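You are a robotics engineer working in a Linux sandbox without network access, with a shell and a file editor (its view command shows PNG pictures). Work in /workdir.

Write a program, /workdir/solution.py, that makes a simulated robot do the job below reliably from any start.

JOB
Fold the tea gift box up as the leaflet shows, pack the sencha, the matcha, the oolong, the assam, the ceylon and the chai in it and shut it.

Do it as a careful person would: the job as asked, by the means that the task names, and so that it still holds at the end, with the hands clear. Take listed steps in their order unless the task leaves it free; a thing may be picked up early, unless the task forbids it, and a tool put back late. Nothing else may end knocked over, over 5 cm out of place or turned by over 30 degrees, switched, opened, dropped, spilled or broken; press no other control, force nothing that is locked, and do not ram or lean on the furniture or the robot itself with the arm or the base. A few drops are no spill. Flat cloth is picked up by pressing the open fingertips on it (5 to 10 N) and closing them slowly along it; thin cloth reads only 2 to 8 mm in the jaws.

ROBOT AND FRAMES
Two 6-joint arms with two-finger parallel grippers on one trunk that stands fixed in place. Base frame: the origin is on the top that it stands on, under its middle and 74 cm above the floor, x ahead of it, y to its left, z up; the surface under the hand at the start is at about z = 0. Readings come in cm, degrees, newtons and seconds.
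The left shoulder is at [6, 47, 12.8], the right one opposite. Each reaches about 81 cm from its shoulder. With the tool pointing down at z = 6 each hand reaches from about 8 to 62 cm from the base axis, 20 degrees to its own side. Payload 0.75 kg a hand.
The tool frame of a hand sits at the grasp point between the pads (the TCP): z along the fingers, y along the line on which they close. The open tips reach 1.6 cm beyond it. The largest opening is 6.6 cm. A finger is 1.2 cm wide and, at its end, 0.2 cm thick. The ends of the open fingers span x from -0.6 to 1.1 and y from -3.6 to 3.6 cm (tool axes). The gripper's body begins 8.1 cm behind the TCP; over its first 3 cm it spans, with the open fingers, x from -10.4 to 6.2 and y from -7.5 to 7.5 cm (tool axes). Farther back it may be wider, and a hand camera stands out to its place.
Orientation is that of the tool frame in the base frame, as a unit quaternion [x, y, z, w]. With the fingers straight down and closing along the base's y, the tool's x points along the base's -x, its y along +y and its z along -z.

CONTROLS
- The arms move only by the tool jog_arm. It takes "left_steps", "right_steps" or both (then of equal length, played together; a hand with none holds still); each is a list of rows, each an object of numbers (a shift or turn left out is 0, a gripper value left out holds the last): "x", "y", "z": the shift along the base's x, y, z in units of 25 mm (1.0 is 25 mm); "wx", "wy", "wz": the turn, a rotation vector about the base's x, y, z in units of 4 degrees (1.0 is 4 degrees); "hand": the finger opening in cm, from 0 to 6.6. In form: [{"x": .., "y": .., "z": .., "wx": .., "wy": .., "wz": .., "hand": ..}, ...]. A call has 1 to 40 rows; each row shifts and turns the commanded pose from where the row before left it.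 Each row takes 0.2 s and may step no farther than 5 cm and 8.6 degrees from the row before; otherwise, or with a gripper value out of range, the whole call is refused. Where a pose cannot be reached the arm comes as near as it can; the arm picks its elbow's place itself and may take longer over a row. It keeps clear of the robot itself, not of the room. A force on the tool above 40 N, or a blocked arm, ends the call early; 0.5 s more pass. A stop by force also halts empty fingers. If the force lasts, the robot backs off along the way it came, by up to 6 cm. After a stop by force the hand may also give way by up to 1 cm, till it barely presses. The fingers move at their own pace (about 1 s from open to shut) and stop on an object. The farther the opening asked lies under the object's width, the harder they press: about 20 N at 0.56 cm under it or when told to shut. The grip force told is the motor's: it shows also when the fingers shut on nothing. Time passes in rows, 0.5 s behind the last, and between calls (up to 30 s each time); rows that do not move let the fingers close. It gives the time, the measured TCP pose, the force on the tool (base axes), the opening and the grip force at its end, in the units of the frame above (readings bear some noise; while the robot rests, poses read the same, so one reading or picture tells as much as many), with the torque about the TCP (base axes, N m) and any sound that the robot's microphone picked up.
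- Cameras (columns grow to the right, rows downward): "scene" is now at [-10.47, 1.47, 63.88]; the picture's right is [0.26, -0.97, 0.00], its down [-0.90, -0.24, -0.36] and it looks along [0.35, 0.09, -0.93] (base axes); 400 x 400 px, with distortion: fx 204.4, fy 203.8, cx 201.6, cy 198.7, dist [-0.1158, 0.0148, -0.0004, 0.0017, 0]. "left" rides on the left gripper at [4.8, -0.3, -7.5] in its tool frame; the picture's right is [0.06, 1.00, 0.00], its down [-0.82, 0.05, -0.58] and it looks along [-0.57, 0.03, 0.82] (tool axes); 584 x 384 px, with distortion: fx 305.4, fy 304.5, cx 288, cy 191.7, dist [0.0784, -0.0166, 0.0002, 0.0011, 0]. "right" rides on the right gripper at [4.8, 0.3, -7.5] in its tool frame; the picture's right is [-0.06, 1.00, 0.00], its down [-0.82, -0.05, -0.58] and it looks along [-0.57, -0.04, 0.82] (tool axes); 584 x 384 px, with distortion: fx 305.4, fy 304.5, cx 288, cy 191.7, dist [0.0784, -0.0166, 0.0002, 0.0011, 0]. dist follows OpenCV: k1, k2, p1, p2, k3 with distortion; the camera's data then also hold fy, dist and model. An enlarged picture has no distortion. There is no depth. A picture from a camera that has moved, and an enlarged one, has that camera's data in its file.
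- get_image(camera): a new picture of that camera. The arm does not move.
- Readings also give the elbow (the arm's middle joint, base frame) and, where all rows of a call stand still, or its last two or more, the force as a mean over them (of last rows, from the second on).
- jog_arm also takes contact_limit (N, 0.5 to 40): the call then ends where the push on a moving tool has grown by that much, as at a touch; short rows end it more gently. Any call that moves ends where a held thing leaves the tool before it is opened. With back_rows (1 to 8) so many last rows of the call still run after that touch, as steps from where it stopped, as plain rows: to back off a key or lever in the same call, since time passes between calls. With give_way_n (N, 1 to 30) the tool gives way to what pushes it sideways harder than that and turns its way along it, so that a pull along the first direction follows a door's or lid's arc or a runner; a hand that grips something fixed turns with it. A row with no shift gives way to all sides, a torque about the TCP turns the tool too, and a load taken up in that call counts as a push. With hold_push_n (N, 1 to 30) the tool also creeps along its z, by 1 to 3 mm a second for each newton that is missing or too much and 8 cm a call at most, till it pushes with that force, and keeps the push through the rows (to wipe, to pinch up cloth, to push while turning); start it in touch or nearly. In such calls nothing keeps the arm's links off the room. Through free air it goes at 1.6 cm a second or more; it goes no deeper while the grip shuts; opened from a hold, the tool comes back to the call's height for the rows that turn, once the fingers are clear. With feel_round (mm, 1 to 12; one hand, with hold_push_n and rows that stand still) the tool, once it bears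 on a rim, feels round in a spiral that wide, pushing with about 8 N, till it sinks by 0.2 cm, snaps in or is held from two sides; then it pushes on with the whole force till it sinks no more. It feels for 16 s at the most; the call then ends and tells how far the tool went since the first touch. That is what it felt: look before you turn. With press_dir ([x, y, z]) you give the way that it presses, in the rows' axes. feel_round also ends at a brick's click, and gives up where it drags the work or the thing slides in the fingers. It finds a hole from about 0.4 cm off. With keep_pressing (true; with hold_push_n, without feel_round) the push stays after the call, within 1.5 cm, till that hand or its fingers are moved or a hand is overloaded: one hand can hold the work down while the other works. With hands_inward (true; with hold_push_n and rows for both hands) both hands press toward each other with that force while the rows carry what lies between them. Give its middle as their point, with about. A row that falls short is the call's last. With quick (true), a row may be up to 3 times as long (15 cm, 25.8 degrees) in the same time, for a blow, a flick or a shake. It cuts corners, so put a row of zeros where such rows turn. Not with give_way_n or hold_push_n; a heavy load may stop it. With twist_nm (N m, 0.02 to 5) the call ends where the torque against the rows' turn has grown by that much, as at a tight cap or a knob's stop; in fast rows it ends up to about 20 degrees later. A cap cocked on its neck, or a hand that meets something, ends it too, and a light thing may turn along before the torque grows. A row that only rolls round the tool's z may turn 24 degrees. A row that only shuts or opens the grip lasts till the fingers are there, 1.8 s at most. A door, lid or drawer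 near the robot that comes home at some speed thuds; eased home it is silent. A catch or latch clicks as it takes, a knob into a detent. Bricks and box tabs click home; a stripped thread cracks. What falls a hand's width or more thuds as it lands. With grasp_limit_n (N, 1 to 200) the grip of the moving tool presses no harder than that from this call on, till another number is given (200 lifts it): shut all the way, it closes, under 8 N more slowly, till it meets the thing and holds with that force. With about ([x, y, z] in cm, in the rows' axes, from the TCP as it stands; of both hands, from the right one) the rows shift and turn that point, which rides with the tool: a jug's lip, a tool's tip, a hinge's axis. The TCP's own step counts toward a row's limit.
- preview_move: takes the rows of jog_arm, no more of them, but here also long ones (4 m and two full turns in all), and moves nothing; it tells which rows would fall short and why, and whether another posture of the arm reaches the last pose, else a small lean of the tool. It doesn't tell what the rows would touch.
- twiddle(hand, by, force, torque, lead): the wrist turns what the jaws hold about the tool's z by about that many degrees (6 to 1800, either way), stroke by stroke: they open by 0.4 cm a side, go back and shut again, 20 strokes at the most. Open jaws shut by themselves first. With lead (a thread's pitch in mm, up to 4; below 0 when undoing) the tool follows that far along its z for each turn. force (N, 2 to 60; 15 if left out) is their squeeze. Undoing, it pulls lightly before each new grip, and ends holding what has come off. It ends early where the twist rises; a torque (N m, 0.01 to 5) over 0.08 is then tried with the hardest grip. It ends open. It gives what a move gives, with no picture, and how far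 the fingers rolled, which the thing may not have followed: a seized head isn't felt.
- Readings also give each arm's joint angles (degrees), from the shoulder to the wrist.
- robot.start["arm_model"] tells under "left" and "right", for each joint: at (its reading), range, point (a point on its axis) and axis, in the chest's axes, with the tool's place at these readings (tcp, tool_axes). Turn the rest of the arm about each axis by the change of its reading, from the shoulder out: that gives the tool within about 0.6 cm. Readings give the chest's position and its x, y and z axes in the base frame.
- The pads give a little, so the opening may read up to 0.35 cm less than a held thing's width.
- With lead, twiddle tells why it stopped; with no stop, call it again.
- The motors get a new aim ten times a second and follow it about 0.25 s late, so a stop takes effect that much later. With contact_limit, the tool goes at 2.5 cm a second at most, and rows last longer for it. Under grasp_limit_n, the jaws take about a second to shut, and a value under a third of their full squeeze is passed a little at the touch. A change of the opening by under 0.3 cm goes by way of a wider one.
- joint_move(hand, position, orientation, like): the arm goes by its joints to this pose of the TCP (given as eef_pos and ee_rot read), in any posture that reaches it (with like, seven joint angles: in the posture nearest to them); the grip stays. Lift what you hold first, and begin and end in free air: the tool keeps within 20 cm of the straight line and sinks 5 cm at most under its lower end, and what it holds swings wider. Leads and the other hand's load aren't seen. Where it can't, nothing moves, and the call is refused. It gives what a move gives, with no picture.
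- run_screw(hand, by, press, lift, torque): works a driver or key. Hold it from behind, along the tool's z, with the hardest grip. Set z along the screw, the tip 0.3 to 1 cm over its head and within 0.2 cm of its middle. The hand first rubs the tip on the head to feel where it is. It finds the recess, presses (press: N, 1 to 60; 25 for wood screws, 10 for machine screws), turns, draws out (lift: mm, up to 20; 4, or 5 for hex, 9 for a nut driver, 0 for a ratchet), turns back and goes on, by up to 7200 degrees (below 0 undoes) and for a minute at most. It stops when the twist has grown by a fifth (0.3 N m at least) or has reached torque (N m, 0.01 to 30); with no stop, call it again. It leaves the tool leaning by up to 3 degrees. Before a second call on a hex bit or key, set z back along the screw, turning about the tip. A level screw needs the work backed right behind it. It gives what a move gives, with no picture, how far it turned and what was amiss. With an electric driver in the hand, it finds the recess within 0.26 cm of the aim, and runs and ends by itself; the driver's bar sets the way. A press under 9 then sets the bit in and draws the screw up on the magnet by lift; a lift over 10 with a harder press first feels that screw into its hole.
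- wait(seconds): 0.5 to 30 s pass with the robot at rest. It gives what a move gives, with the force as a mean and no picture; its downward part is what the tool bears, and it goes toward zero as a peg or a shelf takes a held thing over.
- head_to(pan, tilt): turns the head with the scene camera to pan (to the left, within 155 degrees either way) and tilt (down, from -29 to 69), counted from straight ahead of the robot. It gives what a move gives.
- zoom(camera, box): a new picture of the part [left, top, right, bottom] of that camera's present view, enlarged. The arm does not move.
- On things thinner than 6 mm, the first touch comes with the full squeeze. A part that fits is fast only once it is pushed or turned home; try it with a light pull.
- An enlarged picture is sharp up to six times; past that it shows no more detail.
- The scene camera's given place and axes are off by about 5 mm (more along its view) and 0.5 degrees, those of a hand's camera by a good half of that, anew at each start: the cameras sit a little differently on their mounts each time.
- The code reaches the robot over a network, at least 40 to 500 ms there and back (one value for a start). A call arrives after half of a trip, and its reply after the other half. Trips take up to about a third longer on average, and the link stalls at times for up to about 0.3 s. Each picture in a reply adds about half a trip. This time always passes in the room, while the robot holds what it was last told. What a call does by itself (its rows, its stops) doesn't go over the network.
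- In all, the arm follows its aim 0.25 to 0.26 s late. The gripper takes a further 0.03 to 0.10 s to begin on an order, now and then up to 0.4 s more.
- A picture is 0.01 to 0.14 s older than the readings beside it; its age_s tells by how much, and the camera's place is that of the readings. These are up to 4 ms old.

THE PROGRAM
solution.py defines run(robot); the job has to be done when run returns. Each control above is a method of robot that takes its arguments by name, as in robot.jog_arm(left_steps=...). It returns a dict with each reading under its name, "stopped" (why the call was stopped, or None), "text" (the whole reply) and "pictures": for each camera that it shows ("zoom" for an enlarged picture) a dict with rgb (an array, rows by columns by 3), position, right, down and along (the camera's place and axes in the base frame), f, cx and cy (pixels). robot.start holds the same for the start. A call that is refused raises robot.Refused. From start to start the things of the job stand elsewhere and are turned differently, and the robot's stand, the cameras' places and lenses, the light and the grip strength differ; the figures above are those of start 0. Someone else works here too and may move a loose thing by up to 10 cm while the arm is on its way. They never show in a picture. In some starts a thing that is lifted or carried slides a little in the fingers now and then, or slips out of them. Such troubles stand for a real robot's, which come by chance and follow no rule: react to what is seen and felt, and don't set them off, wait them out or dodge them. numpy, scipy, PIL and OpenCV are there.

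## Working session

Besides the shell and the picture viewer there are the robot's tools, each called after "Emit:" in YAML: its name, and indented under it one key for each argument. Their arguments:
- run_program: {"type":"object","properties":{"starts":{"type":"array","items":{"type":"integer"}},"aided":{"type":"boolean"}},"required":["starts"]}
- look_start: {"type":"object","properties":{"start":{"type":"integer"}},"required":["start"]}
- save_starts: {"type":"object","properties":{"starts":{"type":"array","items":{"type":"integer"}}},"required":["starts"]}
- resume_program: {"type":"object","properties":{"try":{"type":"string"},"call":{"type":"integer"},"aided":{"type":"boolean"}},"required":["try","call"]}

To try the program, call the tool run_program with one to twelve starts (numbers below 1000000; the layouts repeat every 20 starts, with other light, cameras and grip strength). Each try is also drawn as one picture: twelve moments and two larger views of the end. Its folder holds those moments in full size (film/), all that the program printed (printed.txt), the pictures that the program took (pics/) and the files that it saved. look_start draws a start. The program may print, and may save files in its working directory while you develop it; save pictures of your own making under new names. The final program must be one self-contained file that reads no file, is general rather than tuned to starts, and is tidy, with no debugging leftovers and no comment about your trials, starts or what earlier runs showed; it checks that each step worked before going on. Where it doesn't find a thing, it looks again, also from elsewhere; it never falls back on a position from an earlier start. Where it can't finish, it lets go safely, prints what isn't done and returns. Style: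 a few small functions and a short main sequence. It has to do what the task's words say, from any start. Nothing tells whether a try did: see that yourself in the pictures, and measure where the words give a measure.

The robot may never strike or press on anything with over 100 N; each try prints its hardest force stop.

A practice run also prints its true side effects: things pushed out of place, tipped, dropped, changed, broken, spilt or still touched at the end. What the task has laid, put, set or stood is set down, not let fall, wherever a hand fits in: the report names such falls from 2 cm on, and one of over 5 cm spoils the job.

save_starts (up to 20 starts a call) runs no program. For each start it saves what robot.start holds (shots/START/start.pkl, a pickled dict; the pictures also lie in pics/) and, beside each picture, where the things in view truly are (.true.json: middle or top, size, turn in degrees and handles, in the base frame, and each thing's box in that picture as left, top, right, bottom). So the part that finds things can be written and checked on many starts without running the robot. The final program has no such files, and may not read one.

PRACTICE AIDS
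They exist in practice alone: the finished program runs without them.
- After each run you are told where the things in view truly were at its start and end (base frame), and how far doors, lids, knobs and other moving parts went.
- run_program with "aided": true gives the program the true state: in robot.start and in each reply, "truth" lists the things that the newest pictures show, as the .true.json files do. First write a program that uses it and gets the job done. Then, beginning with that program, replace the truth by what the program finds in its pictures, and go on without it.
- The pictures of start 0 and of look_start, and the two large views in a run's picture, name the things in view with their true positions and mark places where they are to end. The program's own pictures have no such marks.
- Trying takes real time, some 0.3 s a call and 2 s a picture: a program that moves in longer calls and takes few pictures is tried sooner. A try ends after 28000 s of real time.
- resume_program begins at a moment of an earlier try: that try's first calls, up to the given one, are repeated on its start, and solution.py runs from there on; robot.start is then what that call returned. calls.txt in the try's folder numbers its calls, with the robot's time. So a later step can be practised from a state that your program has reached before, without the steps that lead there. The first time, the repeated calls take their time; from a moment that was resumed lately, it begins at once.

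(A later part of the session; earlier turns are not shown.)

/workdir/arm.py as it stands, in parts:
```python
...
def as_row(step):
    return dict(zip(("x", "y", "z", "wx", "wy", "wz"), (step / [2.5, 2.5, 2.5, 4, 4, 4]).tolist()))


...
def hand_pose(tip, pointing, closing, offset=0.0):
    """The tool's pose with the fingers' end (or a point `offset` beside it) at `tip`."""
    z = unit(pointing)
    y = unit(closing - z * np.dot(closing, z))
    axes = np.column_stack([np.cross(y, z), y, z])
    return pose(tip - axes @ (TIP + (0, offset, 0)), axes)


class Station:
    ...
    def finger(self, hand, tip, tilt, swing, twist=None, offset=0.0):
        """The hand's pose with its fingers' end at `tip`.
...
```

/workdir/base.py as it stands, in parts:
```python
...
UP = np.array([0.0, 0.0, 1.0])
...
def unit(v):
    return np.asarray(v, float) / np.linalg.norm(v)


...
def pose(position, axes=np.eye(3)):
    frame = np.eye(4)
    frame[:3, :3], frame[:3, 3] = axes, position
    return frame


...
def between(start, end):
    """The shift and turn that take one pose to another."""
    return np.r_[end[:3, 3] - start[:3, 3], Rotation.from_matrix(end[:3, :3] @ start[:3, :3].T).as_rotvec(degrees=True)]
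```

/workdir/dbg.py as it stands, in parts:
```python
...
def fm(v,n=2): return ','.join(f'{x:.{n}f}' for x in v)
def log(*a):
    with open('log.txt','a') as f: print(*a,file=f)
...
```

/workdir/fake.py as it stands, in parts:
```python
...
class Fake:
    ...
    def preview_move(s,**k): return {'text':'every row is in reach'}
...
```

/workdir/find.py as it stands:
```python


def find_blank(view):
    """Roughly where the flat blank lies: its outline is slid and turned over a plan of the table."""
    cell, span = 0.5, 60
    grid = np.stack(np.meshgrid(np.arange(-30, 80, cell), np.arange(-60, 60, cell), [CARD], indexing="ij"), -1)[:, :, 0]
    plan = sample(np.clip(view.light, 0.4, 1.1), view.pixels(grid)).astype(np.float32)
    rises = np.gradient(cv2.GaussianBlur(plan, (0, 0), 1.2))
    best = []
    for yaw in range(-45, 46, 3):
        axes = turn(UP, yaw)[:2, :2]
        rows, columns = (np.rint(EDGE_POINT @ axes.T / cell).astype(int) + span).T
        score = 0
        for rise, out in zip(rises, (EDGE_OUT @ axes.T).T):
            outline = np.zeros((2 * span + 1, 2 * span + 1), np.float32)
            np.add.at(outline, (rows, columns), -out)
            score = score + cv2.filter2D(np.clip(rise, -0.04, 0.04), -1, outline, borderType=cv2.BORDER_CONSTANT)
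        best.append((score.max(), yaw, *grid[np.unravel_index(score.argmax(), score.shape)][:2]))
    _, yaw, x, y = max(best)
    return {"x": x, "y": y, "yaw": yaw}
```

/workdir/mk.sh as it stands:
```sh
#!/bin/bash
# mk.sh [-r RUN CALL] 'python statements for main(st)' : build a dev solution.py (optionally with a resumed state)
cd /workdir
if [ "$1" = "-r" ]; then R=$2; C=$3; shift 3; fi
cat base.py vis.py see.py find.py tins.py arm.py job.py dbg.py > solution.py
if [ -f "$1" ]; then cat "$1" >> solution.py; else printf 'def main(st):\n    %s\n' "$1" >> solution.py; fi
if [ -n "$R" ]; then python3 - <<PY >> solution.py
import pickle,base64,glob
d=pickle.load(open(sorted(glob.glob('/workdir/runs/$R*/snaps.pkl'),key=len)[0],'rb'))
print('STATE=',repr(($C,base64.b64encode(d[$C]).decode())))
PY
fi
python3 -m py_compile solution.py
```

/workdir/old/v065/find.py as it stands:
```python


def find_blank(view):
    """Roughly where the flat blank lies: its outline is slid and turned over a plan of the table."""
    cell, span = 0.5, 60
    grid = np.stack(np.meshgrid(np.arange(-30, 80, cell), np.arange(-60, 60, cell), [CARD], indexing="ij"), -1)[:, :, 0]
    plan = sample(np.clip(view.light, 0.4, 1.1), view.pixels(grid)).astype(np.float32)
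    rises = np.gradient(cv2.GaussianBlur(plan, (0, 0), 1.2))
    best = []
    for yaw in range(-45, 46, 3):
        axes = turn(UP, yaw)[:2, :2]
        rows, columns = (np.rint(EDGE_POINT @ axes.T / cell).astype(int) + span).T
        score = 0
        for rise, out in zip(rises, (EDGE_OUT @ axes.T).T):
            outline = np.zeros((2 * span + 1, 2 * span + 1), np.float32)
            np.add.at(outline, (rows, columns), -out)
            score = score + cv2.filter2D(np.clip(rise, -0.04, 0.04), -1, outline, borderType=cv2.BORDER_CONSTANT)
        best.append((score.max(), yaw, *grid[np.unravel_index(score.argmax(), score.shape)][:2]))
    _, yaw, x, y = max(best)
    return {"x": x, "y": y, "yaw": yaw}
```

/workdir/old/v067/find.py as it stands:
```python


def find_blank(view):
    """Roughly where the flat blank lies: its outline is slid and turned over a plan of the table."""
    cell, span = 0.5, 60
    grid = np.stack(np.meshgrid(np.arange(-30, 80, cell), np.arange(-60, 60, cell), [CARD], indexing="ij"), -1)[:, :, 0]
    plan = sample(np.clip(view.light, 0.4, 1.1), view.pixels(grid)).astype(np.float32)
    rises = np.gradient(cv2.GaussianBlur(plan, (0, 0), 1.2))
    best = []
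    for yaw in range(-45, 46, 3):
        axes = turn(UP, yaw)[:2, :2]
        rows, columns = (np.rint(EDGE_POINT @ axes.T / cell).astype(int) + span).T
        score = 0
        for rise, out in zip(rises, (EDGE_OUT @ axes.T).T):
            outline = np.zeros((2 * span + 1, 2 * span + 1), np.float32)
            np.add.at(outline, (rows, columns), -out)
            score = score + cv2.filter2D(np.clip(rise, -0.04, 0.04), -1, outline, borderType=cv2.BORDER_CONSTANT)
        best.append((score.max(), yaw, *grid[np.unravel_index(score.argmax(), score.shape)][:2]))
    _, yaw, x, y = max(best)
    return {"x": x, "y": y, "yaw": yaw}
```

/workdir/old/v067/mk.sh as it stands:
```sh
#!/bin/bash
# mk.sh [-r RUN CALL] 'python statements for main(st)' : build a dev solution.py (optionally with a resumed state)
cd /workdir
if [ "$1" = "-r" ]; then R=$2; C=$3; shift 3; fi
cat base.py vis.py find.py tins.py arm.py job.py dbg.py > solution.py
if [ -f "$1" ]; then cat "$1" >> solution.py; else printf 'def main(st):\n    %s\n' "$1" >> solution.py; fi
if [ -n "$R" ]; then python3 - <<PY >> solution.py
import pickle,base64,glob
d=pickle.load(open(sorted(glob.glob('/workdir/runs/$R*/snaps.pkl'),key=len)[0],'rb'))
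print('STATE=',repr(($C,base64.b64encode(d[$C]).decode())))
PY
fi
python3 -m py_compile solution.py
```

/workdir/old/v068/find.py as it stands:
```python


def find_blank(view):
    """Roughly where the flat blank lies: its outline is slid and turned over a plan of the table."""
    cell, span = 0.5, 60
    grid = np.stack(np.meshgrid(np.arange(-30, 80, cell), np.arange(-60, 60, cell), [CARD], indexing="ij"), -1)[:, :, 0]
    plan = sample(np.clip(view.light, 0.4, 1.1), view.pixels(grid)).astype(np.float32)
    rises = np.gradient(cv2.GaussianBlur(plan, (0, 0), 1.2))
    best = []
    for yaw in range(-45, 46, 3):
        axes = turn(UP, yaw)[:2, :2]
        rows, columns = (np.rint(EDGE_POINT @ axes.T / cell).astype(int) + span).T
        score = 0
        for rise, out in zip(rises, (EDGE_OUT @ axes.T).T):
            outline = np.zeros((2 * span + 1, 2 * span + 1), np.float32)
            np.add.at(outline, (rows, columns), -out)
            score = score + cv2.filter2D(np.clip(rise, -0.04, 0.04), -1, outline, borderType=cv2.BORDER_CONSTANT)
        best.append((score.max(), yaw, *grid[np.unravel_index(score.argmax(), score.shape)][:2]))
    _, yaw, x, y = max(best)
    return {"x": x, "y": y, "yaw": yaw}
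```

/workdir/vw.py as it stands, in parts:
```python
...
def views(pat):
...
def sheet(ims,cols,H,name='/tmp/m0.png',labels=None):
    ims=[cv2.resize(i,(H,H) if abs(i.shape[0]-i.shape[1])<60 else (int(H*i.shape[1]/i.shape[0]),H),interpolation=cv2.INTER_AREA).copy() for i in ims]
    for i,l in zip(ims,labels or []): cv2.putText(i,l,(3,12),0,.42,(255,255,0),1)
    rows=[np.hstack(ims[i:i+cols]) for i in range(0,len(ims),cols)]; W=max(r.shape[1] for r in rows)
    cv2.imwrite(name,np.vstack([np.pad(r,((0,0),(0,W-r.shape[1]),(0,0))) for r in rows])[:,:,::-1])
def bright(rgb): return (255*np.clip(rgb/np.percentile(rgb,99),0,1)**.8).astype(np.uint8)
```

```bash
cd /workdir; python3 - <<'E'
import sys; sys.path.insert(0,'/workdir')
from vw import *
last=None
for v in views('070_start5'):
    t=v['things'].get('oolong')
    if t and (last is None or np.abs(np.subtract(t['centre'],last)).max()>.3): print(v['n'],v['step'],t['centre']); last=t['centre']
for r in ('068','069','070'):
  for d in sorted(glob.glob(f'runs/{r}_*')):
    last={}; out=[]
    for v in views(d[5:]):
        for k in ('sencha','matcha','oolong','assam','ceylon','chai'):
            t=v['things'].get(k)
            if not t: continue
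            c=np.array(t['centre'])
            if k in last and np.linalg.norm(c-last[k])>3.5 and not(v['step'].startswith('set_tin')): out.append(f"{k} #{v['n']} {v['step'][:10]} {last[k][:2]}->{c[:2]}")
            last[k]=c
    print(d,out)
E
cat > e3.py <<'E'
def main(st):
    st.box.update(x=13.7,y=10,yaw=0)
    for h,centre,xs,ys in (('left',(6,47),(-5,-1,3,7,11,15),(29,32,35,38,41)),('right',(0,0),(-6,-3,0,3,6,9),(-7,-10,-13)),('left',(0,0),(-4,0,4),(10,14,18))):
        arm=st.arms[h]
        for y in ys:
            line=[]
            for x in xs:
                p=np.array([x,y,.65]); out=unit([x-centre[0],y-centre[1],0]); cell=''
                Ts=[st.finger(h,p,0,0,t) for t in (-30,45,120)]
                for sg in (1,-1):
                  for tilt in (15,30,45):
                    Ts.append(hand_pose(p,-UP*np.cos(np.radians(tilt))-out*np.sin(np.radians(tilt)),sg*np.cross(UP,out)))
                for k,T in enumerate(Ts):
                    aims=[arm.aim,pose((0,0,8))@T,T]
                    t=st.robot.preview_move(**{h+'_steps':[as_row(between(*q)) for q in zip(aims,aims[1:])]})['text']
                    cell+=(' ' if k in(3,6) else '')+('+' if 'short' not in t else 'b' if 'body' in t else 'j' if 'its end' in t else 's' if 'stretch' in t else '?')
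                    if (x,y)==(11,35) or cell[-1]=='?': log('    ',k,t[:400])
                line.append(f'{x:3d}:{cell}')
            log(h,y,' | '.join(line))
E
./mk.sh e3.py
```

```text
2 ready [11.8, 29.3, 1.0]
78 fold_front_ear left [11.0, 36.4, 1.0]
runs/068_start10 ['sencha #40 seesaw rig [ 5.9 25.7]->[ 7.5 30.1]']
runs/068_start12 []
runs/068_start13 ['oolong #82 fold_front [12.5 29.1]->[14. 36.]']
runs/068_start15 ['assam #232 pick_tin r [ 14.2 -16.1]->[ 14.2 -10.7]', 'sencha #290 shut_lid r [10.6 12.9]->[ 8.  16.9]', 'matcha #290 shut_lid r [10.   4.3]->[9.7 8.2]', 'oolong #290 shut_lid r [15.2 12.9]->[11.3 17.9]', 'assam #290 shut_lid r [14.7  4.3]->[12.9  9.4]', 'ceylon #290 shut_lid r [10.2  8.7]->[ 8.8 12.6]', 'chai #290 shut_lid r [15.   8.7]->[12.1 13.7]', 'assam #309 back_off r [13.7  8.7]->[11.3  5.9]']
runs/068_start3 []
runs/068_start5 []
runs/068_start7 ['ceylon #138 sweep_back [24.3 29.9]->[33.8 30.4]']
runs/068_start8 ['sencha #55 seesaw rig [ 2.6 26.2]->[ 2.8 29.8]']
runs/069_start0 []
runs/069_start1 []
runs/069_start12 []
runs/069_start15 []
runs/069_start2 []
runs/069_start3 []
runs/069_start4 []
runs/069_start6 []
runs/069_start7 []
runs/069_start8 []
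runs/070_start10 ['sencha #41 seesaw rig [ 5.9 25.7]->[ 7.5 30.1]']
runs/070_start11 ['chai #241 pick_tin r [ 21.5 -15.5]->[14.2 -9.3]']
runs/070_start13 []
runs/070_start14 ['oolong #76 fold_front [12.  29.4]->[16.5 32.8]']
runs/070_start16 ['ceylon #121 sweep_back [22.3 29.2]->[19.7 38.1]']
runs/070_start17 []
runs/070_start18 []
runs/070_start19 ['chai #241 pick_tin r [ 23.3 -10.5]->[16.7 -7.1]']
runs/070_start5 ['oolong #78 fold_front [11.8 29.3]->[11.  36.4]']
runs/070_start7 []
runs/070_start8 []
runs/070_start9 []
```

Emit:
run_program:
  starts: [5]
  aided: true

```text
start 5: the program ran to its end; ended at 27 s after 513 calls; force stops 0; side effects: none; picture: runs/073_start5/film.png
truly, at the start (base frame, cm): tea gift box middle [16.5, 7.5, 0.2], turned -92.0 degrees; sencha middle [4.4, 29.5, 1.0], turned -81.0 degrees; tea gift box inside top [16.7, 7.5, 0.3], turned -92.0 degrees; matcha middle [6.1, -16.0, 1.0], turned -83.0 degrees; oolong middle [11.8, 29.3, 1.0], turned -83.0 degrees; assam middle [13.6, -16.3, 1.0], turned -69.0 degrees; ceylon middle [22.0, 29.3, 1.0], turned -86.0 degrees; chai middle [24.0, -9.5, 1.0], turned -85.0 degrees; orange t-shirt middle [41.0, 52.3, 2.2], its own corners (two of the hem, then the upper outer ends) [[38.7, 57.3, 0.3], [41.6, 51.9, 0.2], [34.8, 49.1, 0.1], [52.5, 56.7, 0.2]], the middle of its top edge [44.5, 47.8, 0.2], 22% lying open; teal shorts middle [16.4, 70.5, 1.8], its own corners (two of the hem, then the upper outer ends) [[10.8, 71.4, 0.1], [20.5, 72.1, 0.1], [27.8, 71.3, 0.2], [20.8, 67.9, 0.1]], the middle of its top edge [28.2, 65.2, 0.6], 41% lying open; tea gift box left back ear middle [25.7, 17.5, 0.2], turned to 0.0 degrees (shut 90.0, open 0.0); tea gift box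 left lid wing middle [34.4, 16.2, 0.2], turned to 0.0 degrees (shut 90.0, open 0.0); tea gift box left side middle [16.9, 17.9, 0.2], turned to -0.0 degrees (shut 90.0, open 0.0); tea gift box left front ear middle [7.7, 18.2, 0.2], turned to -0.0 degrees (shut 90.0, open 0.0)
truly, at the end (base frame, cm): tea gift box middle [16.5, 7.5, 0.2], turned -92.0 degrees; sencha middle [4.4, 29.5, 1.0], turned -81.0 degrees; tea gift box inside top [16.7, 7.5, 0.3], turned -92.0 degrees; matcha middle [6.1, -16.0, 1.0], turned -83.0 degrees; oolong middle [11.8, 29.3, 1.0], turned -83.0 degrees; assam middle [13.6, -16.3, 1.0], turned -69.0 degrees; ceylon middle [22.0, 29.3, 1.0], turned -86.0 degrees; chai middle [24.0, -9.5, 1.0], turned -85.0 degrees; orange t-shirt middle [41.0, 52.3, 2.2], its own corners (two of the hem, then the upper outer ends) [[38.7, 57.3, 0.3], [41.6, 51.9, 0.2], [34.8, 49.1, 0.1], [52.5, 56.7, 0.2]], the middle of its top edge [44.5, 47.8, 0.2], 22% lying open; teal shorts middle [16.4, 70.5, 1.8], its own corners (two of the hem, then the upper outer ends) [[10.8, 71.4, 0.1], [20.5, 72.1, 0.1], [27.8, 71.3, 0.2], [20.8, 67.9, 0.1]], the middle of its top edge [28.2, 65.2, 0.6], 41% lying open; tea gift box left back ear middle [25.7, 17.5, 0.2], turned to 0.0 degrees (shut 90.0, open 0.0); tea gift box left lid wing middle [34.4, 16.2, 0.2], turned to 0.0 degrees (shut 90.0, open 0.0); tea gift box left side middle [16.9, 17.9, 0.2], turned to -0.0 degrees (shut 90.0, open 0.0); tea gift box left front ear middle [7.7, 18.2, 0.2], turned to -0.0 degrees (shut 90.0, open 0.0)
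truly, parts that move: tea gift box left back ear turns from 90 (shut) to 0 (open) degrees: 0 at the start, 0 to 0 on the way, 0 at the end; tea gift box left lid wing turns from 90 (shut) to 0 (open) degrees: 0 at the start, 0 to 0 on the way, 0 at the end; tea gift box left side turns from 90 (shut) to 0 (open) degrees: -0 at the start, -0 to -0 on the way, -0 at the end; tea gift box left front ear turns from 90 (shut) to 0 (open) degrees: -0 at the start, -0 to -0 on the way, -0 at the end
```

```bash
cd /workdir; cut -c1-330 runs/073_start5/log.txt | head -60
```

```text
left 29  -5:+++ +++ jjj |  -1:+++ +++ jjj |   3:+++ +++ jjj |   7:+++ +++ jjj |  11:+++ +++ jjj |  15:+++ +++ jjj
left 32  -5:+++ +++ jjj |  -1:bb+ +++ jjj |   3:bb+ +++ jjj |   7:bbb +++ jjj |  11:b+b +++ jjj |  15:+++ +++ jjj
     0 left hand would fall short: row 2 (row 2: the arm would meet the robot's body; short by 7.7 cm and 0.0 degrees; no clear posture reaches the last pose from here)
     1 left hand would fall short: row 2 (row 2: the arm would meet the robot's body; short by 6.1 cm and 0.0 degrees; no clear posture reaches the last pose from here; it does with the tool turned by [30.0, 0.0, 0.0] degrees about the base axes)
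     2 left hand would fall short: row 2 (row 2: the arm would meet the robot's body; short by 7.9 cm and 0.0 degrees; no clear posture reaches the last pose from here)
     3 every row is in reach
     4 every row is in reach
     5 every row is in reach
     6 left hand would fall short: row 1, 2 (row 1: joint 6 at its end (1 is at the shoulder); short by 0.7 cm and 3.0 degrees; no clear posture reaches the last pose from here; it does with the tool turned by [6.0, -13.0, -4.0] degrees about the base axes)
     7 left hand would fall short: row 1, 2 (row 1: joint 6 at its end (1 is at the shoulder); short by 0.8 cm and 3.0 degrees; no clear posture reaches the last pose from here; it does with the tool turned by [5.0, -12.0, -8.0] degrees about the base axes)
     8 left hand would fall short: row 1, 2 (row 1: joint 6 at its end (1 is at the shoulder); short by 0.9 cm and 4.0 degrees; no clear posture reaches the last pose from here; it does with the tool turned by [4.0, -10.0, -11.0] degrees about the base axes)
left 35  -5:bb+ +++ jjj |  -1:bb+ +++ jjj |   3:bbb +++ jjj |   7:bbb +++ jjj |  11:bbb +++ jjj |  15:b+b +++ jjj
left 38  -5:bbb bbb bbb |  -1:bbb bbb bbb |   3:bbb bbb bbb |   7:bbb bbb jjj |  11:bbb bbb jjj |  15:bbb +++ jjj
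left 41  -5:bbb bbb bbb |  -1:bbb bbb bbb |   3:bbb bbb bbb |   7:bbb bbb bbb |  11:bbb bbb jjj |  15:bbb bbb jjj
right -7  -6:bbb jjj b++ |  -3:bbb jjj b++ |   0:bbb jjj b++ |   3:bbb +++ b++ |   6:+bb +++ +++ |   9:+++ +++ +++
right -10  -6:+bb jjj +++ |  -3:b+b jjj +++ |   0:++b jjj +++ |   3:++b +++ +++ |   6:++b +++ +++ |   9:+++ +++ +++
right -13  -6:+++ jjj +++ |  -3:+++ jjj +++ |   0:+++ jjj +++ |   3:+++ +++ +++ |   6:+++ +++ +++ |   9:+++ +++ +++
left 10  -4:++b jjj +++ |   0:b+b jjj +++ |   4:++b +++ +++
left 14  -4:+++ jjj +++ |   0:+++ jjj +++ |   4:+++ +++ +++
left 18  -4:+++ jjj +++ |   0:+++ jjj +++ |   4:+++ +++ +++
DONE
```

```bash
cd /workdir; cat > e3.py <<'E'
def main(st):
    st.box.update(x=13.7,y=10,yaw=0)
    h='left'; arm=st.arms[h]
    for az in (-115,-90,-60,-35):
      for r in (8,9,10,11,12):
        p=np.array([6+r*np.cos(np.radians(az)),47+r*np.sin(np.radians(az)),.65]); ok=[]
        for tilt,swing in [(t,90) for t in (15,27,-25,-45)]+[(t,0) for t in (20,-20,-35)]:
            good=[]
            for twist in range(-60,181,30):
                T=st.finger(h,p,tilt,twist+swing,twist)
                aims=[arm.aim,pose((0,-6,8))@T,T]
                t=st.robot.preview_move(**{h+'_steps':[as_row(between(*q)) for q in zip(aims,aims[1:])]})['text']
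                if 'short' not in t: good.append(twist)
            if good: ok.append(f'{tilt}/{swing}:{good}')
        log(az,r,fm(p[:2],0),' '.join(ok))
E
./mk.sh e3.py
```

```text
(no output)
```

Emit:
run_program:
  starts: [5]
  aided: true

```text
start 5: the program ran to its end; ended at 67 s after 1260 calls; force stops 0; side effects: none; picture: runs/074_start5/film.png
truly, at the start (base frame, cm): tea gift box middle [16.5, 7.5, 0.2], turned -92.0 degrees; sencha middle [4.4, 29.5, 1.0], turned -81.0 degrees; tea gift box inside top [16.7, 7.5, 0.3], turned -92.0 degrees; matcha middle [6.1, -16.0, 1.0], turned -83.0 degrees; oolong middle [11.8, 29.3, 1.0], turned -83.0 degrees; assam middle [13.6, -16.3, 1.0], turned -69.0 degrees; ceylon middle [22.0, 29.3, 1.0], turned -86.0 degrees; chai middle [24.0, -9.5, 1.0], turned -85.0 degrees; orange t-shirt middle [41.0, 52.3, 2.2], its own corners (two of the hem, then the upper outer ends) [[38.7, 57.3, 0.3], [41.6, 51.9, 0.2], [34.8, 49.1, 0.1], [52.5, 56.7, 0.2]], the middle of its top edge [44.5, 47.8, 0.2], 22% lying open; teal shorts middle [16.4, 70.5, 1.8], its own corners (two of the hem, then the upper outer ends) [[10.8, 71.4, 0.1], [20.5, 72.1, 0.1], [27.8, 71.3, 0.2], [20.8, 67.9, 0.1]], the middle of its top edge [28.2, 65.2, 0.6], 41% lying open; tea gift box left back ear middle [25.7, 17.5, 0.2], turned to 0.0 degrees (shut 90.0, open 0.0); tea gift box left lid wing middle [34.4, 16.2, 0.2], turned to 0.0 degrees (shut 90.0, open 0.0); tea gift box left side middle [16.9, 17.9, 0.2], turned to -0.0 degrees (shut 90.0, open 0.0); tea gift box left front ear middle [7.7, 18.2, 0.2], turned to -0.0 degrees (shut 90.0, open 0.0)
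truly, at the end (base frame, cm): tea gift box middle [16.5, 7.5, 0.2], turned -92.0 degrees; sencha middle [4.4, 29.5, 1.0], turned -81.0 degrees; tea gift box inside top [16.7, 7.5, 0.3], turned -92.0 degrees; matcha middle [6.1, -16.0, 1.0], turned -83.0 degrees; oolong middle [11.8, 29.3, 1.0], turned -83.0 degrees; assam middle [13.6, -16.3, 1.0], turned -69.0 degrees; ceylon middle [22.0, 29.3, 1.0], turned -86.0 degrees; chai middle [24.0, -9.5, 1.0], turned -85.0 degrees; orange t-shirt middle [41.0, 52.3, 2.2], its own corners (two of the hem, then the upper outer ends) [[38.7, 57.3, 0.3], [41.6, 51.9, 0.2], [34.8, 49.1, 0.1], [52.5, 56.7, 0.2]], the middle of its top edge [44.5, 47.8, 0.2], 22% lying open; teal shorts middle [16.4, 70.5, 1.8], its own corners (two of the hem, then the upper outer ends) [[10.8, 71.4, 0.1], [20.5, 72.1, 0.1], [27.8, 71.3, 0.2], [20.8, 67.9, 0.1]], the middle of its top edge [28.2, 65.2, 0.6], 41% lying open; tea gift box left back ear middle [25.7, 17.5, 0.2], turned to 0.0 degrees (shut 90.0, open 0.0); tea gift box left lid wing middle [34.4, 16.2, 0.2], turned to 0.0 degrees (shut 90.0, open 0.0); tea gift box left side middle [16.9, 17.9, 0.2], turned to -0.0 degrees (shut 90.0, open 0.0); tea gift box left front ear middle [7.7, 18.2, 0.2], turned to -0.0 degrees (shut 90.0, open 0.0)
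truly, parts that move: tea gift box left back ear turns from 90 (shut) to 0 (open) degrees: 0 at the start, 0 to 0 on the way, 0 at the end; tea gift box left lid wing turns from 90 (shut) to 0 (open) degrees: 0 at the start, 0 to 0 on the way, 0 at the end; tea gift box left side turns from 90 (shut) to 0 (open) degrees: -0 at the start, -0 to -0 on the way, -0 at the end; tea gift box left front ear turns from 90 (shut) to 0 (open) degrees: -0 at the start, -0 to -0 on the way, -0 at the end
```

```bash
cd /workdir; cut -c1-330 runs/074_start5/log.txt | head -60; cat > /tmp/a.py <<'E'
import sys; sys.path.insert(0,'/workdir')
from vw import *
V=[v for v in views('070_start5') if v['n']==164]
import cv2
print(V[0]['rgb'].shape)
sheet([bright(V[0]['rgb']),bright(cv2.imread('shots/5/pics/000_scene.png')[:,:,::-1])],2,800)
E
python3 /tmp/a.py
```

```text
-115 8 3,40 
-115 9 2,39 
-115 10 2,38 
-115 11 1,37 27/90:[120]
-115 12 1,36 15/90:[120] 27/90:[90, 120]
-90 8 6,39 
-90 9 6,38 
-90 10 6,37 
-90 11 6,36 27/90:[90]
-90 12 6,35 15/90:[90] 27/90:[60, 90]
-60 8 10,40 
-60 9 10,39 
-60 10 11,38 
-60 11 12,37 27/90:[60]
-60 12 12,37 15/90:[60] 27/90:[60, 90]
-35 8 13,42 
-35 9 13,42 
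-35 10 14,41 
-35 11 15,41 
-35 12 16,40 15/90:[30] 27/90:[30]
DONE
(400, 400, 3)
```

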